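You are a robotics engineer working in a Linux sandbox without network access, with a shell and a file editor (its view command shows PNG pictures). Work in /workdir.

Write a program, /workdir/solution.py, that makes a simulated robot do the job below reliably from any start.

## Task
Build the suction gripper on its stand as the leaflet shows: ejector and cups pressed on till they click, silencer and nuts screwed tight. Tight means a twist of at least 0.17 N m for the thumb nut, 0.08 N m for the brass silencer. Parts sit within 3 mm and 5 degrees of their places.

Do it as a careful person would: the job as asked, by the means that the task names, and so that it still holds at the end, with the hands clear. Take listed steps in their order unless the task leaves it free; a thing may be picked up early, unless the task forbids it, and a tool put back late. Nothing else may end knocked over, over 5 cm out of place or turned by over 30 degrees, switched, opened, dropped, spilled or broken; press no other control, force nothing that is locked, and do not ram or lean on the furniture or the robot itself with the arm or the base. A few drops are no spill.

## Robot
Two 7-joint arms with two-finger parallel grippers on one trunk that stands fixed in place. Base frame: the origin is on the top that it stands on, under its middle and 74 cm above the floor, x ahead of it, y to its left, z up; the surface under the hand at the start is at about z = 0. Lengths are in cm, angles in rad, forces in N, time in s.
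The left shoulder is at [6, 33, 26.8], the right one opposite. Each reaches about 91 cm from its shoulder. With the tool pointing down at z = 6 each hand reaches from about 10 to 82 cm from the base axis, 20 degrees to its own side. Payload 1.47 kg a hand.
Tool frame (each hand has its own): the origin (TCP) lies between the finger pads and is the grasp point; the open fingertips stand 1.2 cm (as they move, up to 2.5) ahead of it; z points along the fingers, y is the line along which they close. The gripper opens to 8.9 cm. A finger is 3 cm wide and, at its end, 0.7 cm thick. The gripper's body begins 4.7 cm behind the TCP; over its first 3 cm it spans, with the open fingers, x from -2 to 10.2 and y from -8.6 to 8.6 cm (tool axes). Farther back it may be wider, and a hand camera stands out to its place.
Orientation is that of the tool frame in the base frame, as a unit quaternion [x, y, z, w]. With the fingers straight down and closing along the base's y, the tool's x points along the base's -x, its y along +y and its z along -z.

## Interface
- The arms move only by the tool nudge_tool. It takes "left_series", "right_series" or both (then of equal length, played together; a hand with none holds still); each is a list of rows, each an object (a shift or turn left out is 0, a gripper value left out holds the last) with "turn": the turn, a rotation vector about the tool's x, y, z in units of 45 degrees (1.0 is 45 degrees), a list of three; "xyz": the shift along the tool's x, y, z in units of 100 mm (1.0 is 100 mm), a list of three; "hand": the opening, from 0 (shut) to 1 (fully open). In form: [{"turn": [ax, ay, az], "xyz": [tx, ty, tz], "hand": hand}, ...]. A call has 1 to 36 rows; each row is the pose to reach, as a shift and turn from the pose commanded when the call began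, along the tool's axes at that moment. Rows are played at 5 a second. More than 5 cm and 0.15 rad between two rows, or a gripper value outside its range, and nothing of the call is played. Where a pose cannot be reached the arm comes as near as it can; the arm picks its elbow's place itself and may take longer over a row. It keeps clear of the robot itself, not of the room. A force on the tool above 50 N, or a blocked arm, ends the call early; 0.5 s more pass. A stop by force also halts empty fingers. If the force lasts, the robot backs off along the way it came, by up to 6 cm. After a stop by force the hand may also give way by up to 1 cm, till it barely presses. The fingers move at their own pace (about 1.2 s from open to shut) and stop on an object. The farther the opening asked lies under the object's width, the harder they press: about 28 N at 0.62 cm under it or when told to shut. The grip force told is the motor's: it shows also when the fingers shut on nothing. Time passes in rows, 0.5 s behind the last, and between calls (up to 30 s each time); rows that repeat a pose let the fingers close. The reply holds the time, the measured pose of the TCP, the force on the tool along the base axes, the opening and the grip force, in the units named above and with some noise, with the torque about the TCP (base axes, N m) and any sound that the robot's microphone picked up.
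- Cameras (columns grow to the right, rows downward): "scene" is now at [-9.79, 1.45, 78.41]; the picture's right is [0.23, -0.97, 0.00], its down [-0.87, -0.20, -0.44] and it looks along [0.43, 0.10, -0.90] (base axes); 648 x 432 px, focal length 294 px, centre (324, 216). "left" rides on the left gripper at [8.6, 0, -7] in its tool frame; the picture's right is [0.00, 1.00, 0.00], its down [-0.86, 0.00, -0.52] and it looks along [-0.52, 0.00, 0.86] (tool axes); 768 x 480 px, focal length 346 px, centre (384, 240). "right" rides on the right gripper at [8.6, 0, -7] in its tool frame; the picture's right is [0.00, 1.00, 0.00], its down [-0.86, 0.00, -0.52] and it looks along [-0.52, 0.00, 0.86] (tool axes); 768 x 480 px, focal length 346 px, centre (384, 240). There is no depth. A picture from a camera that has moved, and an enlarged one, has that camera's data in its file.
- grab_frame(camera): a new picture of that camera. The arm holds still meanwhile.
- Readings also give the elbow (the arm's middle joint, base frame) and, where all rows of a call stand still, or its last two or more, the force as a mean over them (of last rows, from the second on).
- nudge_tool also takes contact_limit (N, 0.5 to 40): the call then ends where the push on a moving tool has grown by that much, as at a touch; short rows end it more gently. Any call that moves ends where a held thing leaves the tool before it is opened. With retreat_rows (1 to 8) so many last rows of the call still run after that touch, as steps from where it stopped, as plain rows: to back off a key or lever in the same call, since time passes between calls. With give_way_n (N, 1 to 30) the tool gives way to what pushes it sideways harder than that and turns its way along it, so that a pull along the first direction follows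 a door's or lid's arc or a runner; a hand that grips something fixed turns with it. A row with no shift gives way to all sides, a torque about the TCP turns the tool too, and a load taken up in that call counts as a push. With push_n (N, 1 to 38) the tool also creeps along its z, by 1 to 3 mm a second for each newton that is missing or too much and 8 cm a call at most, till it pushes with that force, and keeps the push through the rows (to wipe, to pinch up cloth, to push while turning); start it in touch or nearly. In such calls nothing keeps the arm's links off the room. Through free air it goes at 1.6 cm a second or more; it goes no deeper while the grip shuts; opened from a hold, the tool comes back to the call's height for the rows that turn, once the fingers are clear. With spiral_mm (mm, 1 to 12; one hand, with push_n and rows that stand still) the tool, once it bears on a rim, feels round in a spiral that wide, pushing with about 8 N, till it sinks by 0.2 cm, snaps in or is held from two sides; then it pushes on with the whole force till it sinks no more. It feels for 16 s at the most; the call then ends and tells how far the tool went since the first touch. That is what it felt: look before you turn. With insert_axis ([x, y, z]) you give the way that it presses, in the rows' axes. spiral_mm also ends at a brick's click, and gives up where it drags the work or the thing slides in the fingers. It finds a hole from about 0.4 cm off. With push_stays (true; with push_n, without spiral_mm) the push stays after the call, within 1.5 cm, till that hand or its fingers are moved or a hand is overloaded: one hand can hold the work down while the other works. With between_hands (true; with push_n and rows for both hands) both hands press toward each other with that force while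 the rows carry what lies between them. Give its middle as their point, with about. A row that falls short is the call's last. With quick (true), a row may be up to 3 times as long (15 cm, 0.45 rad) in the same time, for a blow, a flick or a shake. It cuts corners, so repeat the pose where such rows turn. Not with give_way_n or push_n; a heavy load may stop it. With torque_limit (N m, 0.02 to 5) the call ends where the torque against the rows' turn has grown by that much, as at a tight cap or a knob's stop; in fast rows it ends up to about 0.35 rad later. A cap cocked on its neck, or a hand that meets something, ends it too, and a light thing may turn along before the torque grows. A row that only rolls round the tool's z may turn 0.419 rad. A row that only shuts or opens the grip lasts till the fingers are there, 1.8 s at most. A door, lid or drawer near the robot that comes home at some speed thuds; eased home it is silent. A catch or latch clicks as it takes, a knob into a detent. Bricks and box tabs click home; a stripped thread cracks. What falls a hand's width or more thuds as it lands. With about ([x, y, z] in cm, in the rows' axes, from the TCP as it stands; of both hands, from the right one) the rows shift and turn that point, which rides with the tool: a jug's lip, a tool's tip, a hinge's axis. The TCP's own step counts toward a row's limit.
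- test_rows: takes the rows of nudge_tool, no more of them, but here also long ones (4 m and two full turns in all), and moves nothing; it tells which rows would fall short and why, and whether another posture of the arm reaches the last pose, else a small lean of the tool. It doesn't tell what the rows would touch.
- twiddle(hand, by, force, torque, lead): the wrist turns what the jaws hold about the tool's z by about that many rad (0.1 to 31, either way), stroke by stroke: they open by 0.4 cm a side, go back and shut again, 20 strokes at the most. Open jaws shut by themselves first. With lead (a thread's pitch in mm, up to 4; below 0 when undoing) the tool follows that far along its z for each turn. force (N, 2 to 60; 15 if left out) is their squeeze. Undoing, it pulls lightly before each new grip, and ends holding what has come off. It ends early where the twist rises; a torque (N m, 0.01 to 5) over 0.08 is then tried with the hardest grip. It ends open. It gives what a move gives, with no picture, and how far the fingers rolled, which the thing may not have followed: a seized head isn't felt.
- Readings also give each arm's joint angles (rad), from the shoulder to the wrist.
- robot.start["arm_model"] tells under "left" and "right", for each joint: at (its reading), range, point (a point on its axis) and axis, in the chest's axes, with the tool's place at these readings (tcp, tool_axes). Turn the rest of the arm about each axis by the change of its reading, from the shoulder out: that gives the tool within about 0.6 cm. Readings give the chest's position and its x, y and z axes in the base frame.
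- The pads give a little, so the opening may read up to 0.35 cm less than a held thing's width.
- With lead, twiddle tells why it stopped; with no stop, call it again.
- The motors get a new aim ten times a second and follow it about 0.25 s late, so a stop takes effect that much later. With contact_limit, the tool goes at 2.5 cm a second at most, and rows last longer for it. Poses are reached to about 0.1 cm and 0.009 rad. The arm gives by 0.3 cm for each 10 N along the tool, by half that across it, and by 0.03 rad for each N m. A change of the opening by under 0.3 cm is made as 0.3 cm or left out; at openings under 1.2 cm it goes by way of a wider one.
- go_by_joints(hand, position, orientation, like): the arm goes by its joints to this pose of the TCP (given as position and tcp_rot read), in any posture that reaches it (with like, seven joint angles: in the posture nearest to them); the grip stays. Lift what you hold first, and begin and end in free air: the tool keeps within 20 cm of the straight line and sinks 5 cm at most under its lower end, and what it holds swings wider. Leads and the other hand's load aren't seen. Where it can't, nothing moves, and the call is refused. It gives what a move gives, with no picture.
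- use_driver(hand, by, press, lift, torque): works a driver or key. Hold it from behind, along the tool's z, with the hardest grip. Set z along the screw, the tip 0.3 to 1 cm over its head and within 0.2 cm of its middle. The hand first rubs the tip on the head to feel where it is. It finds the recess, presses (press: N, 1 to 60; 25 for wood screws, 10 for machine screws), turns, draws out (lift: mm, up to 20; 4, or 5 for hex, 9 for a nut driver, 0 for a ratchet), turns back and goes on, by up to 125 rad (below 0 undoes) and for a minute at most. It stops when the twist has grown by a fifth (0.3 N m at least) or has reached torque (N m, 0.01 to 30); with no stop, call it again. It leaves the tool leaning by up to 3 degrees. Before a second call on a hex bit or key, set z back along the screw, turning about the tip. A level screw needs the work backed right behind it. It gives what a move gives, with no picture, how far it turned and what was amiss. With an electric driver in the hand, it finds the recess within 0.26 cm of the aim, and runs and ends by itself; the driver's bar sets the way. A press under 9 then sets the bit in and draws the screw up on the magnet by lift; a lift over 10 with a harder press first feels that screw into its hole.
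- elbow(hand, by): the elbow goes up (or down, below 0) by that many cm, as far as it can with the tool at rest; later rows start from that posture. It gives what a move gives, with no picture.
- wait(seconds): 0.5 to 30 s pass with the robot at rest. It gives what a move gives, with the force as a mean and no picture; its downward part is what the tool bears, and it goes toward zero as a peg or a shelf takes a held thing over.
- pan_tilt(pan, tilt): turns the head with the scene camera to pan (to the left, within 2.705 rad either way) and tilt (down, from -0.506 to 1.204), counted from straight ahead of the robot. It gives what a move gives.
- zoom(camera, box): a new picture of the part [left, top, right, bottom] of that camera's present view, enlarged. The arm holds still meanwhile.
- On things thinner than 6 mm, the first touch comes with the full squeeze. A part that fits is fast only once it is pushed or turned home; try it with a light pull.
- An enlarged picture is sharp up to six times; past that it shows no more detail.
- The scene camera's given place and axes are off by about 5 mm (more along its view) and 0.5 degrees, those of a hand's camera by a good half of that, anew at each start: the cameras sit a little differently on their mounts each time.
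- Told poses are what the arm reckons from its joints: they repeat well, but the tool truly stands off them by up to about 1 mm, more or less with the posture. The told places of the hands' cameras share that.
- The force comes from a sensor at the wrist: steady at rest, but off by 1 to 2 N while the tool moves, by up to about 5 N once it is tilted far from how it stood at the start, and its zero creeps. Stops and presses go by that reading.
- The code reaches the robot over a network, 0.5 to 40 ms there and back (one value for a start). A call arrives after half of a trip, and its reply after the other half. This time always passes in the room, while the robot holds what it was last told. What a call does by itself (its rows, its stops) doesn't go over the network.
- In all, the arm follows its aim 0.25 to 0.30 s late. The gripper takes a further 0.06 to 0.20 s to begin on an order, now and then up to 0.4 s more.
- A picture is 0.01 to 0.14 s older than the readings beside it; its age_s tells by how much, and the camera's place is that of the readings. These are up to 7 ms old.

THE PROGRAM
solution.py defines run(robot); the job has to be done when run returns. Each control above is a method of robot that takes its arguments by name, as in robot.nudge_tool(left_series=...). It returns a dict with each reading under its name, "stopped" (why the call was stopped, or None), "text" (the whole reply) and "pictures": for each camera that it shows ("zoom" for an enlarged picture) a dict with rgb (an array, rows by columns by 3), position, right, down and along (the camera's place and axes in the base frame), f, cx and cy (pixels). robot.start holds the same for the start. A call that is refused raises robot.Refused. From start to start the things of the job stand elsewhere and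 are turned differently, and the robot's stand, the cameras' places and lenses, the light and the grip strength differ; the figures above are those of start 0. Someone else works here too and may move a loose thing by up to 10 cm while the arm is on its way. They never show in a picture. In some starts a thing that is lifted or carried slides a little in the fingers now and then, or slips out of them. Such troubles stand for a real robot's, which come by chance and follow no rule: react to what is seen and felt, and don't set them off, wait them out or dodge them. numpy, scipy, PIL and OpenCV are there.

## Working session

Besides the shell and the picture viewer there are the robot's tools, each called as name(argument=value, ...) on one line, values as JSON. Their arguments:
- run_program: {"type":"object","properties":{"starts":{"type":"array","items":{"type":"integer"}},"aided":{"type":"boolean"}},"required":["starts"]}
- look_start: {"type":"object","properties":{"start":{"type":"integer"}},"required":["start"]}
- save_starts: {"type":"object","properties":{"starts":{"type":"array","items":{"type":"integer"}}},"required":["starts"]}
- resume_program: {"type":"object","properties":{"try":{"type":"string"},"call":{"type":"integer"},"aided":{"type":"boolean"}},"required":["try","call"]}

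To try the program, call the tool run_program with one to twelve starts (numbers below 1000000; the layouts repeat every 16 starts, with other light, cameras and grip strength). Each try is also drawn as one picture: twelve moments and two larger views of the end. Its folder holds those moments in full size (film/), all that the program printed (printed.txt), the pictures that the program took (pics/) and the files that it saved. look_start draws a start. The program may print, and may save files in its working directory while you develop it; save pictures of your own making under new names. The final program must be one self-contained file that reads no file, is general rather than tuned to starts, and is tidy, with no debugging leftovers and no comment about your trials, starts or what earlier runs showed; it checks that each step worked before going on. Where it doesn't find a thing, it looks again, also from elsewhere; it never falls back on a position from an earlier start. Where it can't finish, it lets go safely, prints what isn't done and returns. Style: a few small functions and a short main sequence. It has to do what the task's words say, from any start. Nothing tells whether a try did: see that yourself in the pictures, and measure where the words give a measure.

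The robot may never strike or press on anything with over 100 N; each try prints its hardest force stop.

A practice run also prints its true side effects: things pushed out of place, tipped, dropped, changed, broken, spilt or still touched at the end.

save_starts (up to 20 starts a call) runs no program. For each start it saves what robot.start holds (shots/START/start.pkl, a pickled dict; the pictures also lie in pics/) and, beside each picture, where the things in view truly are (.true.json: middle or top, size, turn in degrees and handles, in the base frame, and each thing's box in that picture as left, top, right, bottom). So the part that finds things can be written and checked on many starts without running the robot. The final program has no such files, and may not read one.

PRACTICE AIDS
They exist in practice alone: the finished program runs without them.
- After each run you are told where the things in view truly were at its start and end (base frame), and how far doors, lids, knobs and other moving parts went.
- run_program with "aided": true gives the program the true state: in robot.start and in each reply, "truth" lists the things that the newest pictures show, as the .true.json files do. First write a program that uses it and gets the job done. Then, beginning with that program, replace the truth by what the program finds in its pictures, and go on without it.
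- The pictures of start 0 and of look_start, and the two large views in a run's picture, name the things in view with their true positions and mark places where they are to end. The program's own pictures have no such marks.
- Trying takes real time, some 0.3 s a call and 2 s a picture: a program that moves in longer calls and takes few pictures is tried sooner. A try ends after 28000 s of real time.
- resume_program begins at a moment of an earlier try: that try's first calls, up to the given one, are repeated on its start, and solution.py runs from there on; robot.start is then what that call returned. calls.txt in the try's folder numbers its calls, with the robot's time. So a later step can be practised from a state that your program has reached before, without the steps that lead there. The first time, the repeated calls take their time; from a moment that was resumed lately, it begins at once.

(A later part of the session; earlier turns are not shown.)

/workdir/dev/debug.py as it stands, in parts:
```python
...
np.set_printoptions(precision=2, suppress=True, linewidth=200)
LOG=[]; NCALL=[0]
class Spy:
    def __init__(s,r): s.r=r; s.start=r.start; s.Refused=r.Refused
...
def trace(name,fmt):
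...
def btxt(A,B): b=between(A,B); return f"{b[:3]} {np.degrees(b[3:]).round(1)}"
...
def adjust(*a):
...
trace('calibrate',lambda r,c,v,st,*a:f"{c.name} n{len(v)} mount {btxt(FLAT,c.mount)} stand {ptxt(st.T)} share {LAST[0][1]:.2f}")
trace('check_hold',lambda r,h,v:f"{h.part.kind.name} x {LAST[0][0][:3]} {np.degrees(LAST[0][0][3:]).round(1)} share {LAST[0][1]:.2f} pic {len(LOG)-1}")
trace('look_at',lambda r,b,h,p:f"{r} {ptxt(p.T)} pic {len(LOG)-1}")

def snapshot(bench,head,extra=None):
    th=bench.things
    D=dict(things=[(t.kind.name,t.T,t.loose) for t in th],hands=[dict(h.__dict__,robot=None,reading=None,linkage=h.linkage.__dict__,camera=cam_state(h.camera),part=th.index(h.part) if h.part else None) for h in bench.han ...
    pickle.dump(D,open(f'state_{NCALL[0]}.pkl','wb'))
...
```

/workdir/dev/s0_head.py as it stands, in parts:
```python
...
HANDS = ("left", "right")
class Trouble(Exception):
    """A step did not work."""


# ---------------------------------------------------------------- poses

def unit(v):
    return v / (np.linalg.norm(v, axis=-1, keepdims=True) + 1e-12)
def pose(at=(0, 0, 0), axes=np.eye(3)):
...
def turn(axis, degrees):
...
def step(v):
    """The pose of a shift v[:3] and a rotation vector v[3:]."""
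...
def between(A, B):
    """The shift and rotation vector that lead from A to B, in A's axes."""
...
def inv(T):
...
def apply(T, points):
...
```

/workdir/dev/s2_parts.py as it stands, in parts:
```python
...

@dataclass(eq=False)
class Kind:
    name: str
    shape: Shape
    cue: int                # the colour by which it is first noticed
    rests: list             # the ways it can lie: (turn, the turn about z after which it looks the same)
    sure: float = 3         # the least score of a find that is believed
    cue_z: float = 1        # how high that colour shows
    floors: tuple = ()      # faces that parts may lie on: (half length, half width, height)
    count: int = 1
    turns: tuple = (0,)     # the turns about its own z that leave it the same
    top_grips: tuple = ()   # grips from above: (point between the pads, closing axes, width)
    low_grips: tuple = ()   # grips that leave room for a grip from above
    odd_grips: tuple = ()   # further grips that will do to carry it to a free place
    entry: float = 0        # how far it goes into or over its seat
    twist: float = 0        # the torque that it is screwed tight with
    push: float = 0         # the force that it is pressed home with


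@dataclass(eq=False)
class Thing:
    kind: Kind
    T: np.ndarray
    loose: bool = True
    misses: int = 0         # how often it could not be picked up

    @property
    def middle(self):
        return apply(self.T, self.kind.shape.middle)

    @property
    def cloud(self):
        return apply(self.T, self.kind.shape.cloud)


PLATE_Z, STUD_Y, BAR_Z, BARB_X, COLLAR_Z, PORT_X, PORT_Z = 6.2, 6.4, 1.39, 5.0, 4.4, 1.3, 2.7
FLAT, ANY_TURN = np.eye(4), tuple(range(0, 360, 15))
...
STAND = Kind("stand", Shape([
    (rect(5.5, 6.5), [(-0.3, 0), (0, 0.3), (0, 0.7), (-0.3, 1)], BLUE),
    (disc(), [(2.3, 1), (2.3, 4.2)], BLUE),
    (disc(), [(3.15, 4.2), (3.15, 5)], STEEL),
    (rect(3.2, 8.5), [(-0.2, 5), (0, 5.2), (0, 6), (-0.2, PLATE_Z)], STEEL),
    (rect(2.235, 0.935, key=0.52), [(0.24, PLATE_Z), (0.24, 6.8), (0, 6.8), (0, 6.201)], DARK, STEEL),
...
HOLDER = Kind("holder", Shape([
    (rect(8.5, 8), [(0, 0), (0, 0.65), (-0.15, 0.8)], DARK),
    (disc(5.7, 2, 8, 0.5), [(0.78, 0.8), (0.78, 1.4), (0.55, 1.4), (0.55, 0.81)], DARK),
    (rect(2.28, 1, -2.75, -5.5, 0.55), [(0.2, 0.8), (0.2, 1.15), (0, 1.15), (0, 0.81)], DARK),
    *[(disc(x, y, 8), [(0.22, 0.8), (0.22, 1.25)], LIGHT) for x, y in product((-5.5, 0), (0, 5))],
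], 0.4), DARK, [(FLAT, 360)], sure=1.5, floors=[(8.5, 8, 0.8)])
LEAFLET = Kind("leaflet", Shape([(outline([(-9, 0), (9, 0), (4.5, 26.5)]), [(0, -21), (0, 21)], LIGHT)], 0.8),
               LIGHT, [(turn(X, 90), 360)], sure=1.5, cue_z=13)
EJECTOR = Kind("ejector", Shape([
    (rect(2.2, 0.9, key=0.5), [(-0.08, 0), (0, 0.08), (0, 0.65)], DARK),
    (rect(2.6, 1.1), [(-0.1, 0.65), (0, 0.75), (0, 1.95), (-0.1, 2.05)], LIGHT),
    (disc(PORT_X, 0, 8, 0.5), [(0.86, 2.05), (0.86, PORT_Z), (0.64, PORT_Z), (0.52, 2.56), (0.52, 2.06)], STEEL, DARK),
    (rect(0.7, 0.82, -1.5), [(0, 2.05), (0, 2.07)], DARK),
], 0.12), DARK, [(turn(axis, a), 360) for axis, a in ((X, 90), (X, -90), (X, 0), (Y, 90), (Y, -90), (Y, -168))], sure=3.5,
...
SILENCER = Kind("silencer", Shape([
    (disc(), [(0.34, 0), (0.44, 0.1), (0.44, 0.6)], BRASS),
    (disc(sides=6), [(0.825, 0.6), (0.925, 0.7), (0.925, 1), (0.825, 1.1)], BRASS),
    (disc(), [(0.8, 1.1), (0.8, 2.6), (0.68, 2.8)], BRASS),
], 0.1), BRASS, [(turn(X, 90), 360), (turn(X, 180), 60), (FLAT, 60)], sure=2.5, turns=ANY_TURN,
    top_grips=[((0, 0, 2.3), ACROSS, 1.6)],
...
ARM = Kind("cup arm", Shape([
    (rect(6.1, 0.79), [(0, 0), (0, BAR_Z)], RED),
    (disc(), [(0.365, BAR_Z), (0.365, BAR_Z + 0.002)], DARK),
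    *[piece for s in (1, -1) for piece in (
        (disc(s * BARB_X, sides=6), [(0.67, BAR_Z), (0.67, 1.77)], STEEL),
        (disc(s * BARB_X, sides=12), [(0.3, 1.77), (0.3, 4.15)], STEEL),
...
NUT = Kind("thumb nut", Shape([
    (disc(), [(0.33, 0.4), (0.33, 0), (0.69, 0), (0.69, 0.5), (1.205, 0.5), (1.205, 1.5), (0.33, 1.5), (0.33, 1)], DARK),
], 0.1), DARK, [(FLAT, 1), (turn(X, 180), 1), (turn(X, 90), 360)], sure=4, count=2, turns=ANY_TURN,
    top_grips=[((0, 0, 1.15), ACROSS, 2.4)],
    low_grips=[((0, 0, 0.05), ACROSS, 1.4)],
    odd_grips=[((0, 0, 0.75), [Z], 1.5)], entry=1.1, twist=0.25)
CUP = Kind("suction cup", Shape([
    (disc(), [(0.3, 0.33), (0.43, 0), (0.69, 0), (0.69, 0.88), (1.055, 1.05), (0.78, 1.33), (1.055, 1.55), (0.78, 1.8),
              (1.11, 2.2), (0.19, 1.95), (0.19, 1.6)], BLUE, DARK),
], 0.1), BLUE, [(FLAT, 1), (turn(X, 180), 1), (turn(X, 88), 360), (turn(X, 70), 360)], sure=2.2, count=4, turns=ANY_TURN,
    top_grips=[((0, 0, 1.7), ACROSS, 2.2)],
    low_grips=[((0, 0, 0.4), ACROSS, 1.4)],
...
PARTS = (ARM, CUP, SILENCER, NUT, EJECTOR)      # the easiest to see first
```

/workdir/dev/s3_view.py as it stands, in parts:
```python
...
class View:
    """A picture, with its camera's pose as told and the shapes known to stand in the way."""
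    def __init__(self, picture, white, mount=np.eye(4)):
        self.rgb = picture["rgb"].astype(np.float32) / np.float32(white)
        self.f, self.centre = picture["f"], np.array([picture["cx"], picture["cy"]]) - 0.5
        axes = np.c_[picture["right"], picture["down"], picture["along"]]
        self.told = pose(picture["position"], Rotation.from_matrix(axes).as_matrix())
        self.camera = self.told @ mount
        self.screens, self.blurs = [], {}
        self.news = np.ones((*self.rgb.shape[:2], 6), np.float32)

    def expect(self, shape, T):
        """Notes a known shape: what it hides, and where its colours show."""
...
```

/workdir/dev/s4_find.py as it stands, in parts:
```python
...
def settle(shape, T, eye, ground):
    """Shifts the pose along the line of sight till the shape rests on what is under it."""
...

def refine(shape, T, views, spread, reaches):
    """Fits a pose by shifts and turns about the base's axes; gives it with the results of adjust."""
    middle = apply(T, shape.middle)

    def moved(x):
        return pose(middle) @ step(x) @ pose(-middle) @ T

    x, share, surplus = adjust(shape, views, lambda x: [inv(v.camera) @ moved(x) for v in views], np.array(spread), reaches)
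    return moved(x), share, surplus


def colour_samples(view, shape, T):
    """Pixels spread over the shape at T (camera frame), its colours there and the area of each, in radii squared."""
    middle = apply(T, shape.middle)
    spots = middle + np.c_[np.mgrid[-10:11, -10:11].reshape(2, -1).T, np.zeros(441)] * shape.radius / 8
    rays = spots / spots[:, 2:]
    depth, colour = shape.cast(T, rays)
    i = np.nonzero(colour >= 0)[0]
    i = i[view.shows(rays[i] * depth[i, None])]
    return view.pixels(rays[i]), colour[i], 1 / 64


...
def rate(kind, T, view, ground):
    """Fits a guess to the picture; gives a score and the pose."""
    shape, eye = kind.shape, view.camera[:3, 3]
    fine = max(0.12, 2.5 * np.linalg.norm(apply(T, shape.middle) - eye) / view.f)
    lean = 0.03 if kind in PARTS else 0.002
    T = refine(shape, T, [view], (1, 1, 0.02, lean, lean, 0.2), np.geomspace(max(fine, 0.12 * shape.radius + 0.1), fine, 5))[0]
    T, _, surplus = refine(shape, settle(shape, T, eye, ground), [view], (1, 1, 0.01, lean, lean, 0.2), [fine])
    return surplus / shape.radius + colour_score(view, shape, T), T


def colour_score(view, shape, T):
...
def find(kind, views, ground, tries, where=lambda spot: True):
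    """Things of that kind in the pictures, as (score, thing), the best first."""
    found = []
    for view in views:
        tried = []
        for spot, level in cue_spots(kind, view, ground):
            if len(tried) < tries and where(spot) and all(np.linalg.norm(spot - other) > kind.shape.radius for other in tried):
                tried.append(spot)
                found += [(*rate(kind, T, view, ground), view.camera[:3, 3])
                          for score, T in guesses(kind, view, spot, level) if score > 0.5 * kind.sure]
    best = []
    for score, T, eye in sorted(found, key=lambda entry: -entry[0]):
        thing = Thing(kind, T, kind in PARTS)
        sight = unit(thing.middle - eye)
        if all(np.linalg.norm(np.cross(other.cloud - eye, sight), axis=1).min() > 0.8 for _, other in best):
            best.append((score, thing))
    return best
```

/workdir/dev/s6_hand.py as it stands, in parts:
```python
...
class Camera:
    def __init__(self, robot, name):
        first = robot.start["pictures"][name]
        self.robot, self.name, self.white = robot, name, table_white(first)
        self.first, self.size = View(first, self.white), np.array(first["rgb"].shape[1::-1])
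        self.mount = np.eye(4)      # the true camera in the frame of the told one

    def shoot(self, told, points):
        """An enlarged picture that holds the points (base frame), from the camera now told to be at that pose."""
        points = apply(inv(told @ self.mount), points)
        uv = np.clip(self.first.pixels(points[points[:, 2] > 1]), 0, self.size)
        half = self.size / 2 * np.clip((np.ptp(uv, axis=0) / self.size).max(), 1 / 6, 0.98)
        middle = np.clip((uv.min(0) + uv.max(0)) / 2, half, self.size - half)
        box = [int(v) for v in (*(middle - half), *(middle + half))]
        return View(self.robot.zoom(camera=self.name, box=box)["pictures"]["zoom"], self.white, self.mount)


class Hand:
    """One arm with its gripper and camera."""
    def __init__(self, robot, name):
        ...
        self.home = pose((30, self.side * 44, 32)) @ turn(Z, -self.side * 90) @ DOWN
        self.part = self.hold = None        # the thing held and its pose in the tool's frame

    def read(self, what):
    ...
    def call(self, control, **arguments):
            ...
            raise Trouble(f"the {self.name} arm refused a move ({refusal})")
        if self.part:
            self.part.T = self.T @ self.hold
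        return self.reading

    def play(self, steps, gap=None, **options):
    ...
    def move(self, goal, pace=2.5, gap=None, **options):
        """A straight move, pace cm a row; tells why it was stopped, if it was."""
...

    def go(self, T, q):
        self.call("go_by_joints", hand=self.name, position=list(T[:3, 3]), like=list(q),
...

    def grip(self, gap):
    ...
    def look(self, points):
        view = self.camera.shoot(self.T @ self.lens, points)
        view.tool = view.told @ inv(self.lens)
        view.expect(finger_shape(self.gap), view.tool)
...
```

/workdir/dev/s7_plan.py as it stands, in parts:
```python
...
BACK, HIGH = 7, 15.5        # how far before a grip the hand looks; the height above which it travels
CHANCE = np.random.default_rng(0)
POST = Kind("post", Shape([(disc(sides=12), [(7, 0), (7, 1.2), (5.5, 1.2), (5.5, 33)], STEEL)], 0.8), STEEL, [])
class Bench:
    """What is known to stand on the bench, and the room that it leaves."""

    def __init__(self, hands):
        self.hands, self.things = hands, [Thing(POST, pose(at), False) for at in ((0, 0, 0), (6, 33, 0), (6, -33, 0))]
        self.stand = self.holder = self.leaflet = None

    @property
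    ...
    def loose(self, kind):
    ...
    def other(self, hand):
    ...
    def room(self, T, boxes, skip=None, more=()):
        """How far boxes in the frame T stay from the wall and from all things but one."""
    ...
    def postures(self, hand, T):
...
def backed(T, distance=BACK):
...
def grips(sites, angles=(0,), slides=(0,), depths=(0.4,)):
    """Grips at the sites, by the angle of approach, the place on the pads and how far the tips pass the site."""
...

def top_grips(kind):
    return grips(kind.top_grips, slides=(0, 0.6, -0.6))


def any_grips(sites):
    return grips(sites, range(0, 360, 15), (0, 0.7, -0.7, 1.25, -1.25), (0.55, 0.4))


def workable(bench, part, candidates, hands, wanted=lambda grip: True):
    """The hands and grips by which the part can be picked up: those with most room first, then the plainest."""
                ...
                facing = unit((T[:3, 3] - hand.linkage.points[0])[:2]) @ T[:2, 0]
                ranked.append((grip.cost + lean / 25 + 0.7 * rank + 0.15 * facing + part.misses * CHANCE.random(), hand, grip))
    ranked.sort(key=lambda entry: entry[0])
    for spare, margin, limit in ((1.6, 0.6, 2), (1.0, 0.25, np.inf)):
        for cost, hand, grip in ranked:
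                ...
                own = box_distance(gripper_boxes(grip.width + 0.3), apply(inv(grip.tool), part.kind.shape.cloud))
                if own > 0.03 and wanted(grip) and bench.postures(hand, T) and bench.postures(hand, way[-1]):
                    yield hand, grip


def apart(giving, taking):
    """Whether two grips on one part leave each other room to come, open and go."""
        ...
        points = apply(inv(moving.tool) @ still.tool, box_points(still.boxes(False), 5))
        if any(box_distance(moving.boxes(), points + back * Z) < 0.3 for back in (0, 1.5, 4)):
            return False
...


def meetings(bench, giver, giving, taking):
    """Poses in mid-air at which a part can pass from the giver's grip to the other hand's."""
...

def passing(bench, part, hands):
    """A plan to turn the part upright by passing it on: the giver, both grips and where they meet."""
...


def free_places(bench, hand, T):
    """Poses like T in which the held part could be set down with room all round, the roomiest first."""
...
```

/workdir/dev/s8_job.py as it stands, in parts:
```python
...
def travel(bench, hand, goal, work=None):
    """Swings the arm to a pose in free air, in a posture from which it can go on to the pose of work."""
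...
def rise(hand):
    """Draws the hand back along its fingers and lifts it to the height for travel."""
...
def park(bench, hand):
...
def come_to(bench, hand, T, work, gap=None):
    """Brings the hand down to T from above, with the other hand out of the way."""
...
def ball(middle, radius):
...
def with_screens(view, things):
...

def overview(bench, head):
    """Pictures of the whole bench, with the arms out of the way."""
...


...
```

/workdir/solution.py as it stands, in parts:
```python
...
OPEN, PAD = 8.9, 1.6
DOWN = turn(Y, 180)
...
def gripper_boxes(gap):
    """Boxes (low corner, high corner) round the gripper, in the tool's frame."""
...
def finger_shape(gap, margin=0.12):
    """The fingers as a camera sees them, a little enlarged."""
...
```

```bash
cd /workdir/dev; python3 - <<'EOF'
p='s4_find.py'; s=open(p).read()
a=s.index("def refine"); b=s.index("def colour_samples")
s=s[:a]+'''def refine(shape, T, views, spread, reaches, axes=np.eye(3), nudges=()):
    """Fits a pose by shifts and turns about the axes, starting from T and from each nudge off it.

    Gives the pose, the share of its edges that were met and its score."""
    frame, fits = pose(apply(T, shape.middle), axes), []
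    for nudge in (np.zeros(6), *nudges):
        def moved(x):
            return frame @ step(nudge + x) @ inv(frame) @ T

        x, share, surplus = adjust(shape, views, lambda x: [inv(v.camera) @ moved(x) for v in views], np.array(spread), reaches)
        fits.append((moved(x), share, surplus / shape.radius + sum(colour_score(v, shape, moved(x)) for v in views)))
    return max(fits, key=lambda fit: fit[2])


'''+s[b:]
s=s.replace('''    T, _, surplus = refine(shape, settle(shape, T, eye, ground), [view], (1, 1, 0.01, lean, lean, 0.2), [fine])
    return surplus / shape.radius + colour_score(view, shape, T), T
''','''    T, _, score = refine(shape, settle(shape, T, eye, ground), [view], (1, 1, 0.01, lean, lean, 0.2), [fine])
    return score, T
''')
open(p,'w').write(s)

p='s2_parts.py'; s=open(p).read()
s=s.replace('''    misses: int = 0         # how often it could not be picked up
''','')
s+='''

@dataclass(eq=False)
class Seat:
    """Where a part belongs, in the stand's frame; the guide is the seat of the part that it goes on."""
    kind: Kind
    T: np.ndarray
    guide: "Seat" = None
    part: Thing = None


def leaflet_steps():
    ejector = Seat(EJECTOR, pose(PLATE_Z * Z))
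    silencer = Seat(SILENCER, ejector.T @ pose((PORT_X, 0, PORT_Z - SILENCER.entry)), ejector)
    arms = [Seat(ARM, pose((0, side * STUD_Y, PLATE_Z))) for side in (1, -1)]
    nuts = [Seat(NUT, arm.T @ pose(BAR_Z * Z)) for arm in arms]
    cups = [Seat(CUP, arm.T @ pose((end * BARB_X, 0, COLLAR_Z)), arm) for arm in arms for end in (1, -1)]
    return [ejector, silencer, *arms, *nuts, *cups]
'''
open(p,'w').write(s)

p='s6_hand.py'; s=open(p).read()
s=s.replace('''        if self.part:
            self.part.T = self.T @ self.hold
        return self.reading
''','''        if self.part and self.gap < self.held_gap - 0.6:
            name, self.part = self.part.kind.name, None
            raise Lost(f"the {name} slipped out of the fingers")
        if self.part:
            self.part.T = self.T @ self.hold
        return self.reading
''')
s=s.replace("self.part = self.hold = None        # the thing held and its pose in the tool's frame","self.part = self.hold = self.held_gap = None        # the thing held, its pose in the tool's frame, its width")
s=s.replace('''    def go(self, T, q):''','''    def reach(self, goal, **options):
        """A straight move that is repeated till the hand is within half a millimetre."""
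        for _ in range(4):
            self.move(goal, **options)
            if np.linalg.norm((self.T - goal)[:3, 3]) < 0.05:
                break

    def go(self, T, q):''')
open(p,'w').write(s)
p='s0_head.py'; s=open(p).read()
s=s.replace('''    """A step did not work."""
''','''    """A step did not work."""


class Lost(Trouble):
    """A part is no longer where it was thought to be."""
''')
open(p,'w').write(s)

p='s7_plan.py'; s=open(p).read()
s=s.replace("part.misses * CHANCE.random()","bench.setbacks * CHANCE.random()")
s=s.replace('''    def __init__(self, hands):
        self.hands, self.things = hands, [Thing(POST, pose(at), False) for at in ((0, 0, 0), (6, 33, 0), (6, -33, 0))]
        self.stand = self.holder = self.leaflet = None
''','''    def __init__(self, robot):
        self.hands, self.head = [Hand(robot, name) for name in HANDS], Camera(robot, "scene")
        self.things = [Thing(POST, pose(at), False) for at in ((0, 0, 0), (6, 33, 0), (6, -33, 0))]
        self.stand = self.leaflet = None
        self.setbacks = 0       # failed attempts at the present step; they vary the choice of grips
        self.doubts = []        # places where a part was expected and not found
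''')
s=s.replace("(0.55, 0.4))","(0.55, 0.4, 0.25))")
s=s.replace("wanted=lambda grip: True","wanted=lambda hand, grip: True").replace("wanted(grip) and bench.postures(hand, T) and bench.postures(hand, way[-1])","bench.postures(hand, T) and bench.postures(hand, way[-1]) and wanted(hand, grip)")
s=s.replace("((1.6, 0.6, 2), (1.0, 0.25, np.inf))","((1.6, 0.6, 1), (1.0, 0.25, 3), (0.8, 0.08, np.inf))")
a=s.index("def passing"); b=s.index("def free_places")
s=s[:a]+'''def landings(bench, hand, hold, seat, width):
    """The turns about its own axis with which the hand can bring a part so held onto its seat."""
    def tool(angle):
        return bench.stand.T @ seat.T @ turn(Z, angle) @ inv(hold)

    for angle in sorted(seat.kind.turns, key=lambda a: unit((tool(a)[:3, 3] - hand.linkage.points[0])[:2]) @ tool(a)[:2, 0]):
        if bench.room(tool(angle), gripper_boxes(width + 1.2), hand.part or seat.part) > 0.3 and bench.postures(hand, tool(angle)):
            yield angle


def can_land(bench, hand, grip, seat):
    return next(landings(bench, hand, inv(grip.tool), seat, grip.width), None) is not None


def passing(bench, part, hands, seat):
    """A plan to turn the part upright by passing it on: the giver, both grips and where they meet."""
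    takings = list(grips(part.kind.top_grips[:3]))
    takings = takings[::3] if len(takings) > 6 else takings
    takings = {hand: [taking for taking in takings if can_land(bench, bench.other(hand), taking, seat)] for hand in hands}
    for giver, giving in workable(bench, part, any_grips(part.kind.low_grips), hands):
        for taking in takings[giver]:
            T = next(meetings(bench, giver, giving, taking), None) if apart(giving, taking) else None
            if T is not None:
                return giver, giving, taking, T
    return None


def plan_to_mount(bench, part, seat):
    """A hand and a grip that lead to the seat, directly or by passing the part on; None if there is none."""
    hands = sorted(bench.hands, key=lambda hand: abs(hand.T[1, 3]) / 4 - hand.side * part.middle[1])
    if part.T[2, 2] < 0.9:
        return passing(bench, part, hands, seat)
    candidates = grips(part.kind.top_grips[:3], slides=(0, 0.6, -0.6))
    return next(workable(bench, part, candidates, hands, lambda hand, grip: can_land(bench, hand, grip, seat)), None)


def plan_to_move(bench, part):
    hands, kind = sorted(bench.hands, key=lambda hand: -hand.side * part.middle[1]), part.kind
    return next(workable(bench, part, any_grips([*kind.top_grips, *kind.odd_grips, *kind.low_grips]), hands), None)


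'''+s[b:]
s=s.replace('''def top_grips(kind):
    return grips(kind.top_grips, slides=(0, 0.6, -0.6))


''','')
s=s.replace('''    for spare, margin, limit in''','''    reaches = cache(lambda hand, point: bool(hand.linkage.postures(pose(point) @ DOWN)))
    for spare, margin, limit in''') if False else s
open(p,'w').write(s)

p='s8_job.py'; s=open(p).read()
a=s.index("def overview")
s=s[:a]+'''def overview(bench):
    """Pictures of the whole bench, with the arms out of the way."""
    for hand in bench.hands:
        park(bench, hand)
    views = [bench.head.shoot([(x, y + side, 0) for x in (3, 60) for side in (-22, 22)]) for y in (-24, 0, 24)]
    return views + [hand.look([(x, hand.side * y, 0) for x in (5, 58) for y in (0, 46)]) for hand in bench.hands]


def views_of_stand(bench, hand, margin=0):
    """Pictures of the stand from all round."""
    views = []
    for yaw, back, height in ((90, 1, 21), (180, -1, 25), (-90, 1, 21), (0, 4, 31)):
        T = pose(bench.stand.T[:3, 3] + (height + margin / 2) * Z) @ turn(Z, yaw) @ DOWN @ pose(back * X)
        if bench.room(T, gripper_boxes(OPEN)) > 2 and bench.postures(hand, T):
            come_to(bench, hand, T, T, OPEN)
            views.append(hand.look(np.r_[bench.stand.cloud, ball(bench.stand.T[:3, 3], 7 + margin)[[0, 1, 3, 4]]]))
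    return views


def calibrate(camera, views, stand, stand_spread, mount_spread):
    """Fits the camera's seat and the stand's place to the pictures together."""
    start, fits = stand.T, []
    spread = np.r_[stand_spread, stand_spread, 0.003, 3e-4, 3e-4, stand_spread / 20, mount_spread]
    for key in (FLAT, turn(Z, 180))[:1 + (stand_spread > 0.5)]:
        fits.append((*adjust(STAND.shape, views, lambda x: [inv(v.told @ step(x[6:])) @ start @ key @ step(x) for v in views],
                             spread, (1.5, 1, 0.6, 0.4, 0.25, 0.15, 0.1, 0.1)), key))
    x, share, _, key = max(fits, key=lambda fit: fit[2])
    if share < 0.1:
        raise Trouble(f"the {camera.name} camera does not see the stand")
    stand.T, camera.mount[:] = start @ key @ step(x), step(x[6:])


def find_large(bench, kind, view):
    found = find(kind, [with_screens(view, bench.things)], [], 6)
    if not found or found[0][0] < kind.sure:
        raise Trouble(f"the {kind.name} is not to be seen")
    bench.things.append(found[0][1])
    return found[0][1]


def find_parts(bench, views, tries, highest):
    """Adds the parts that are still missing, as far as the pictures show them; tells whether all are known."""
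    for view in views:
        with_screens(view, bench.things)
    for kind in PARTS:
        missing = kind.count - sum(thing.kind is kind for thing in bench.things)
        found = find(kind, views, bench.ground, tries + missing, lambda spot: spot[2] < highest) if missing else []
        found = [(score - 2 * sum(np.linalg.norm(part.middle - place) < 2 for place in bench.doubts), part) for score, part in found]
        for score, part in sorted(found, key=lambda pair: -pair[0]):
            others = [other.cloud for other in bench.things if other.kind in PARTS]
            if missing and score > kind.sure and all(np.linalg.norm(cloud - part.middle, axis=1).min() > 1 for cloud in others):
                missing -= 1
                bench.things.append(part)
                for view in views:
                    view.expect(kind.shape, part.T)
    return sum(thing.kind in PARTS for thing in bench.things) == sum(kind.count for kind in PARTS)


def survey(bench, far=None, near=None):
    """Finds the holder and all loose parts anew: from afar and, if some are hidden, from round the stand."""
    far = far or overview(bench)
    bench.things = [thing for thing in bench.things if not thing.loose]
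    holder = find_large(bench, HOLDER, bench.head.shoot(ball(30 * X, 60)))
    holder.T = refine(HOLDER.shape, holder.T, far[:3], (1, 1, 0.01, 0.002, 0.002, 0.1), (1.2, 0.7, 0.4, 0.3))[0]
    if not find_parts(bench, far, 3, 5):
        near = near or views_of_stand(bench, bench.hands[int(bench.stand.middle[1] > 10)], 6)
        find_parts(bench, near, 12, 9) or find_parts(bench, far, 20, 9)


def get_to_know(bench):
    """Finds everything on the bench, and how the three cameras really sit."""
    for hand in sorted(bench.hands, key=lambda hand: -hand.side * hand.T[1, 3]):
        hand.go(hand.home, hand.linkage.postures(hand.home)[0])
    bench.head.aim()
    view = bench.head.shoot(ball(30 * X, 60))
    bench.leaflet, bench.stand = find_large(bench, LEAFLET, view), find_large(bench, STAND, view)
    far, near = overview(bench), []
    for hand, doubt in zip(bench.hands, (1, 0.2)):
        views = views_of_stand(bench, hand)
        calibrate(hand.camera, views, bench.stand, doubt, [0.3] * 3 + [0.006] * 3)
        near += views
    calibrate(bench.head, far[:3], bench.stand, 0.001, [0.1, 0.1, 0.3, 0.01, 0.01, 0.003])
    survey(bench, far, near)


# ---------------------------------------------------------------- picking up

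SIDEWAYS = [np.r_[x, y, 0, 0, 0, 0] for x, y in product((0.2, -0.2), repeat=2)]
SLIDES = [np.r_[x, 0, z, 0, pitch, 0] for x, z, pitch in product((0, 0.6, -0.6), (0, 0.6), (0, 0.25, -0.25))][1:]
CLOSE = (0.5, 0.35, 0.2, 0.12, 0.08, 0.08)


def all_but(bench, thing):
    return [other for other in bench.things if other is not thing]


def look_at(bench, hand, part):
    """Finds the part anew from close by; tells whether it lies as it was thought to."""
    kind, middle = part.kind, part.middle
    view = with_screens(hand.look(ball(middle, kind.shape.radius + 2)), all_but(bench, part))
    found = find(kind, [view], bench.ground, 4, lambda spot: np.linalg.norm(spot - middle) < kind.shape.radius + 1.5)
    score, T = max([rate(kind, part.T, view, bench.ground), *[(s, thing.T) for s, thing in found]], key=lambda pair: pair[0])
    if score < kind.sure:
        bench.doubts.append(middle)
        raise Lost(f"the {kind.name} is gone")
    T = min((T @ turn(Z, a) for a in kind.turns), key=lambda T: np.abs(T - part.T)[:3, :3].sum())
    change, part.T = between(part.T, T), T
    return np.linalg.norm(change[:3]) < 0.8 and np.linalg.norm(change[3:]) < 0.25


def close_on(hand, part, grip):
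    """Moves in from the pose for looking, and shuts the fingers on the part."""
    T = part.T @ grip.tool
    hand.move(backed(T, 5), gap=grip.width + grip.spare)
    if hand.move(T, contact_limit=5) and np.linalg.norm((hand.T - T)[:3, 3]) > 0.25:
        hand.move(backed(T))
        raise Trouble(f"the fingers met something on the way to the {part.kind.name}")
    hand.grip(grip.width - 1.2)
    if abs(hand.gap - grip.width + 0.1) > 0.5:
        hand.grip(grip.width + grip.spare)
        hand.move(backed(T))
        raise Trouble(f"the fingers missed the {part.kind.name}")
    hand.part, hand.hold, hand.held_gap = part, inv(hand.T) @ part.T, hand.gap


def check_hold(hand, view):
    """Measures how the part sits between the fingers."""
    part = hand.part
    T, _, score = refine(part.kind.shape, view.tool @ hand.hold, [view], (0.3, 0.2, 0.15, 0.03, 0.1, 0.03), CLOSE,
                         view.tool[:3, :3], SLIDES)
    if score < 0.5:
        raise Trouble(f"the {part.kind.name} sits askew in the fingers")
    hand.hold = inv(view.tool) @ T
    part.T = hand.T @ hand.hold


def let_go(hand, spare=1.2):
    hand.part = None
    hand.grip(hand.gap + spare)


def pick_up(bench, hand, part, grip):
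    """Picks the part up, unless a close look shows that the grip has to be chosen anew."""
    come_to(bench, hand, backed(part.T @ grip.tool), part.T @ grip.tool, grip.width + 3)
    if look_at(bench, hand, part):
        hand.lay = part.T
        close_on(hand, part, grip)
        rise(hand)
    return hand.part is not None


def pass_on(bench, giver, giving, taking, T):
    """Hands the part to the other hand in mid-air."""
    taker, part = bench.other(giver), giver.part
    travel(bench, giver, T @ giving.tool)
    check_hold(giver, giver.look(ball(part.middle, part.kind.shape.radius + 1)))
    if not apart(replace(giving, tool=inv(giver.hold)), taking, 0.1):
        raise Trouble(f"the {part.kind.name} has slid too far to be passed on")
    giver.move(T @ inv(giver.hold))
    travel(bench, taker, backed(T @ taking.tool, BACK + 3), T @ taking.tool)
    taker.move(backed(part.T @ taking.tool), gap=taking.width + taking.spare)
    view = taker.look(ball(part.middle, part.kind.shape.radius + 1))
    view.expect(finger_shape(giver.gap, 0.25), giver.T)
    part.T = refine(part.kind.shape, part.T, [view], (0.3, 0.3, 0.04, 0.02, 0.02, 0.02), CLOSE, view.camera[:3, :3])[0]
    close_on(taker, part, taking)
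    taker.lay = FLAT
    let_go(giver)
    giver.move(backed(giver.T, BACK + 3), pace=1.5)
    return taker


def set_down(bench, hand):
    """Puts the held part down the way up that it lay, where there is room round it."""
    for place in free_places(bench, hand, hand.lay):
        tool = place @ inv(hand.hold)
        if bench.room(pose(0.3 * Z) @ tool, hand.boxes, hand.part) > 1.5 and bench.postures(hand, tool):
            come_to(bench, hand, pose(1.5 * Z) @ tool, tool)
            hand.move(pose(-0.3 * Z) @ tool, pace=0.2, contact_limit=3)
            let_go(hand)
            rise(hand)
            return
    raise Trouble("there is no free place on the bench")


def move_aside(bench, part):
    """Carries the part to a free place or, if it is hemmed in, its nearest neighbour that can be taken."""
    near = sorted((thing for thing in bench.things if thing.loose and thing.kind in PARTS),
                  key=lambda thing: np.linalg.norm(thing.cloud - part.middle, axis=1).min() * (thing is not part))
    for thing in near[:3]:
        plan = plan_to_move(bench, thing)
        if plan:
            return pick_up(bench, plan[0], thing, plan[1]) and set_down(bench, plan[0])
    raise Trouble(f"there is no room to pick up the {part.kind.name}")


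def fetch(bench, seat):
    """Gets a part for the seat into a hand, held from above; gives that hand."""
    for _ in range(6):
        parts = sorted(bench.loose(seat.kind), key=lambda part: np.linalg.norm(part.middle - bench.stand.middle))
        if not parts:
            raise Lost(f"no {seat.kind.name} is to be seen")
        plan = plan_to_mount(bench, parts[0], seat)
        if not plan:
            move_aside(bench, parts[0])
        elif pick_up(bench, plan[0], parts[0], plan[1]):
            return pass_on(bench, *plan) if plan[2:] else plan[0]
    raise Trouble(f"the {seat.kind.name} could not be picked up")


def clear_round_stand(bench, seats):
    """Moves away the parts that could not be reached any more once others are mounted."""
    for part in [thing for thing in bench.things if thing.kind in PARTS]:
        if np.linalg.norm(part.middle - bench.stand.middle) < 17:
            k, seat = next((k, seat) for k, seat in enumerate(seats) if seat.kind is part.kind)
            later = copy(bench)
            later.things = bench.things + [Thing(s.kind, bench.stand.T @ s.T, False) for s in seats[:k]]
            if not plan_to_mount(later, part, seat):
                move_aside(bench, part)
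'''
open(p,'w').write(s)

p='s7_plan.py'; s=open(p).read()
s=s.replace("def apart(giving, taking):","def apart(giving, taking, margin=0.3):").replace("points + back * Z) < 0.3","points + back * Z) < margin")
open(p,'w').write(s)
p='s4_find.py'; s=open(p).read()
s=s.replace("Thing(kind, T, kind in PARTS)","Thing(kind, T, kind not in (STAND, LEAFLET))")
open(p,'w').write(s)
p='s3_view.py'; s=open(p).read()
s=s.replace("        self.camera = self.told @ mount\n","        self.mount = mount\n").replace('''    @property
    def bare''','''    @property
    def camera(self):
        return self.told @ self.mount

    @property
    def bare''')
open(p,'w').write(s)
p='s6_hand.py'; s=open(p).read()
s=s.replace('''    def shoot(self, told, points):
        """An enlarged picture that holds the points (base frame), from the camera now told to be at that pose."""
        points = apply(inv(told @ self.mount), points)''','''    def aim(self):
        """Turns the head to the bench."""
        self.robot.pan_tilt(pan=0, tilt=1.1)
        self.told = View(self.robot.grab_frame(camera=self.name)["pictures"][self.name], self.white).told

    def shoot(self, points):
        """An enlarged picture that holds the points (base frame)."""
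        points = apply(inv(self.told @ self.mount), points)''')
s=s.replace("        self.mount = np.eye(4)      # the true camera in the frame of the told one","        self.told, self.mount = self.first.told, np.eye(4)      # the mount is the true camera in the told one's frame")
s=s.replace("        view = self.camera.shoot(self.T @ self.lens, points)\n","        self.camera.told = self.T @ self.lens\n        view = self.camera.shoot(points)\n")
s=s.replace("        self.part = self.hold = self.held_gap = None        # the thing held, its pose in the tool's frame, its width","        self.part = self.hold = None        # the thing held and its pose in the tool's frame\n        self.held_gap = self.lay = None     # its width there, and a pose in which it can lie on the bench")
open(p,'w').write(s)
EOF
cat > s9_mount.py <<'EOF'


# ---------------------------------------------------------------- mounting

def seat_as_seen(bench, seat, view):
    """The seat's pose, from where the picture shows the thing that the part goes on."""
    host, T = (seat.guide.part, seat.guide.T) if seat.guide else (bench.stand, FLAT)
    view = with_screens(view, all_but(bench, host))
    seen, share, _ = refine(host.kind.shape, bench.stand.T @ T, [view], (0.3, 0.3, 0.03, 0.001, 0.001, 0.02), CLOSE, nudges=SIDEWAYS)
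    if share < 0.2:
        raise Trouble(f"the {host.kind.name} is not seen in its place")
    return seen @ inv(T) @ seat.T


def hover(bench, hand, seat):
    """Brings the held part over its seat; gives the pose that the part is to end in."""
    angle = next(landings(bench, hand, hand.hold, seat, hand.gap), None)
    if angle is None:
        raise Trouble(f"the {seat.kind.name} cannot be brought to its seat")
    goal = bench.stand.T @ seat.T @ turn(Z, angle)
    come_to(bench, hand, pose((seat.kind.entry + 1.5) * Z) @ goal @ inv(hand.hold), goal @ inv(hand.hold))
    view = hand.look(np.r_[hand.part.cloud, ball(goal[:3, 3], 3.5)])
    check_hold(hand, view)
    return seat_as_seen(bench, seat, view) @ turn(Z, angle)


def lower(hand, goal):
    """Lowers the held part till it has entered its seat."""
    kind, tool = hand.part.kind, goal @ inv(hand.hold)
    hand.reach(pose((kind.entry + 0.2) * Z) @ tool, pace=0.5)
    hand.move(pose(-0.3 * Z) @ tool, pace=0.12, contact_limit=4)
    print("short", btxt(tool, hand.T))
    if (hand.T - tool)[2, 3] > kind.entry - 0.15:
        hand.play(np.zeros((3, 6)), push_n=8, spiral_mm=4, insert_axis=list(-hand.T[2, :3]))
        print("short", btxt(tool, hand.T))
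EOF
python3 - <<'EOF'
p='debug.py'; s=open(p).read()
s=s.replace("LOG=[]; NCALL=[0]","LOG=[]; NCALL=[0]; _out=[]\ndef print(*a,**k):\n    if not _out: _out.append(open('debug.txt','w'))\n    _out[0].write(' '.join(map(str,a))+'\\n'); _out[0].flush()")
a=s.index("trace('check_hold'"); b=s.index("trace('look_at'")
s=s[:a]+'''_refine=refine; FIT=[None]
def refine(shape,T,*a,**k):
    r=_refine(shape,T,*a,**k); FIT[0]=f"{btxt(T,r[0])} share {r[1]:.2f} score {r[2]:.1f} pic {len(LOG)-1}"; return r
trace('check_hold',lambda r,h,v:f"{h.part.kind.name} {FIT[0]}")
trace('seat_as_seen',lambda r,*a:FIT[0])
'''+s[b:]
a=s.index("def snapshot")
s=s[:a]+'''def snapshot(bench,seats):
    th=bench.things
    D=dict(things=[(t.kind.name,t.T,t.loose) for t in th],hands=[dict(h.__dict__,robot=None,reading=None,linkage=h.linkage.__dict__,camera=cam_state(h.camera),part=th.index(h.part) if h.part else None) for h in bench.hands],head=cam_state(bench.head),seats=[th.index(s.part) if s.part else None for s in seats],call=NCALL[0])
    pickle.dump(D,open(f'state_{NCALL[0]}.pkl','wb'))
def cam_state(c): return dict(c.__dict__,robot=None,first=dict(f=c.first.f,centre=c.first.centre))
def restore(robot,D):
    def obj(cls,d,**k): o=cls.__new__(cls); o.__dict__.update(d); o.__dict__.update(k); return o
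    cam=lambda d: obj(Camera,d,robot=robot,first=obj(View,d['first']))
    K={k.name:k for k in (*PARTS,STAND,HOLDER,LEAFLET,POST)}
    th=[Thing(K[n],T,l) for n,T,l in D['things']]
    H=[obj(Hand,d,robot=robot,reading=robot.start,linkage=obj(Linkage,d['linkage']),camera=cam(d['camera']),part=None if d['part'] is None else th[d['part']]) for d in D['hands']]
    b=obj(Bench,dict(hands=H,head=cam(D['head']),things=th,leaflet=th[3],stand=th[4],setbacks=0,doubts=[])); NCALL[0]=D['call']
    seats=leaflet_steps()
    for s,i in zip(seats,D.get('seats',[])): s.part=None if i is None else th[i]
    return b,seats
'''
open(p,'w').write(s)
EOF
cat > x1.py <<'EOF'

def after(bench,hand,part,seat,goal):
    part.loose=False; part.T=bench.stand.T@seat.T; seat.part=part
    hand.move(backed(hand.T,5),pace=1)
    view=with_screens(hand.look(ball(part.middle,part.kind.shape.radius+1.5)),all_but(bench,part))
    refine(part.kind.shape,goal,[view],(.1,.1,.3,.02,.02,.03),CLOSE); print('AFTER',part.kind.name,FIT[0])
def run(robot):
    robot=Spy(robot)
    try:
        bench=Bench(robot); seats=leaflet_steps(); get_to_know(bench); snapshot(bench,seats)
        clear_round_stand(bench,seats)
        for seat in [seats[i] for i in (2,4,6,7)]:
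            kind=seat.kind; print('=====',kind.name); snapshot(bench,seats)
            hand=fetch(bench,seat); part=hand.part
            goal=hover(bench,hand,seat); G=goal@inv(hand.hold); lower(hand,goal)
            if kind.push:
                hand.play(np.zeros((10,6)),push_n=kind.push); print('short',btxt(G,hand.T))
            if kind.twist:
                hand.part=None
                for _ in range(3):
                    hand.call('twiddle',hand=hand.name,by=31,torque=kind.twist,lead=1.0); print('short',btxt(G,hand.T))
                    if hand.reading['stopped']: break
            else: let_go(hand)
            after(bench,hand,part,seat,goal)
    finally:
        pickle.dump(LOG,open('log.pkl','wb'))
EOF
cat s[0-9]_*.py debug.py x1.py > ../solution.py; cd ..; python3 -c "import solution"
```

```text
(no output)
```

run_program(starts=[0,10])

```text
start 0: the program crashed; ended at 328 s after 81 calls; force stops 0; side effects: none; picture: runs/012_start0/film.png
truly, at the start (base frame, cm): cup arm middle [37.7, 8.7, 2.6], turned -132.0 degrees; cup arm middle [24.1, 31.0, 2.6], turned -68.0 degrees; thumb nut middle [33.5, 27.9, 0.8], turned -10.0 degrees; suction cup middle [32.0, -13.0, 1.9], turned -66.0 degrees; suction cup middle [10.5, 15.3, 1.1], turned 26.0 degrees; thumb nut middle [41.3, 31.3, 0.8], turned -90.0 degrees; suction cup middle [28.8, 2.4, 1.1], turned 91.0 degrees; suction cup middle [42.5, -3.6, 1.1], turned -107.0 degrees; vacuum ejector middle [13.1, 5.8, 1.1], turned -116.0 degrees; brass silencer middle [25.0, -22.9, 0.8], turned 144.0 degrees; leaflet middle [57.2, 23.6, 13.3], turned -82.0 degrees; cup holder middle [27.0, -7.5, 0.7], turned -90.0 degrees
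truly, at the end (base frame, cm): cup arm middle [25.1, 21.4, 8.7], turned 90.0 degrees; cup arm middle [24.1, 31.0, 2.6], turned -68.0 degrees; thumb nut middle [25.0, 21.4, 8.3], turned -85.0 degrees; suction cup middle [32.0, -13.0, 1.9], turned -66.0 degrees; suction cup middle [10.5, 15.3, 1.1], turned 26.0 degrees; thumb nut middle [41.3, 31.3, 0.8], turned -90.0 degrees; suction cup middle [28.7, 2.4, 1.1], turned 91.0 degrees; suction cup middle [42.5, -3.6, 1.1], turned -107.0 degrees; vacuum ejector middle [13.1, 5.8, 1.1], turned -116.0 degrees; brass silencer middle [25.0, -22.9, 0.8], turned 144.0 degrees; cup holder middle [27.0, -7.5, 0.7], turned -90.0 degrees; leaflet middle [57.2, 23.6, 13.3], turned -82.0 degrees
Traceback (most recent call last):
  File "solution.py", line 1342, in run
    hand=fetch(bench,seat); part=hand.part
  File "solution.py", line 1219, in fetch
    elif pick_up(bench, plan[0], parts[0], plan[1]):
         ~~~~~~~^^^^^^^^^^^^^^^^^^^^^^^^^^^^^^^^^^^
  File "solution.py", line 1161, in pick_up
    close_on(hand, part, grip)
    ~~~~~~~~^^^^^^^^^^^^^^^^^^
  File "solution.py", line 1136, in close_on
    raise Trouble(f"the fingers missed the {part.kind.name}")
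<run_path>.Trouble: the fingers missed the suction cup

start 10: the program crashed; ended at 107 s after 45 calls; force stops 0; side effects: none; picture: runs/012_start10/film.png
truly, at the start (base frame, cm): cup arm middle [30.7, 13.1, 2.6], turned -116.0 degrees; cup arm middle [14.9, 9.7, 2.6], turned -43.0 degrees; thumb nut middle [45.4, 13.9, 0.8], turned 89.0 degrees; suction cup middle [34.5, 5.7, 2.1], turned -38.0 degrees; suction cup middle [43.4, 7.5, 1.1], turned 124.0 degrees; thumb nut middle [43.7, 21.3, 0.8], turned -119.0 degrees; suction cup middle [12.4, -10.2, 1.1], turned -125.0 degrees; suction cup middle [25.5, -4.0, 2.1], turned -60.0 degrees; vacuum ejector middle [51.8, -27.5, 1.1], turned 94.0 degrees; brass silencer middle [48.1, -3.6, 0.8], turned -87.0 degrees; cup holder middle [32.0, -22.5, 0.7], turned -90.0 degrees; leaflet middle [62.8, -0.2, 13.3], turned -88.0 degrees
truly, at the end (base frame, cm): cup arm middle [30.7, 13.1, 2.6], turned -116.0 degrees; cup arm middle [14.9, 9.7, 2.6], turned -43.0 degrees; thumb nut middle [45.4, 13.9, 0.8], turned 89.0 degrees; suction cup middle [34.5, 5.8, 2.1], turned -38.0 degrees; suction cup middle [43.4, 7.5, 1.1], turned 124.0 degrees; thumb nut middle [43.7, 21.3, 0.8], turned -119.0 degrees; suction cup middle [12.4, -10.2, 1.1], turned -125.0 degrees; suction cup middle [25.5, -4.0, 2.1], turned -60.0 degrees; vacuum ejector middle [51.8, -27.5, 1.1], turned 94.0 degrees; brass silencer middle [48.1, -3.6, 0.8], turned -87.0 degrees; leaflet middle [62.8, -0.2, 13.3], turned -88.0 degrees; cup holder middle [32.0, -22.5, 0.7], turned -90.0 degrees
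Traceback (most recent call last):
  File "solution.py", line 1339, in run
    clear_round_stand(bench,seats)
    ~~~~~~~~~~~~~~~~~^^^^^^^^^^^^^
  File "solution.py", line 1232, in clear_round_stand
    move_aside(bench, part)
    ~~~~~~~~~~^^^^^^^^^^^^^
  File "solution.py", line 1206, in move_aside
    return pick_up(bench, plan[0], thing, plan[1]) and set_down(bench, plan[0])
           ~~~~~~~^^^^^^^^^^^^^^^^^^^^^^^^^^^^^^^^
  File "solution.py", line 1161, in pick_up
    close_on(hand, part, grip)
    ~~~~~~~~^^^^^^^^^^^^^^^^^^
  File "solution.py", line 1136, in close_on
    raise Trouble(f"the fingers missed the {part.kind.name}")
<run_path>.Trouble: the fingers missed the suction cup
```

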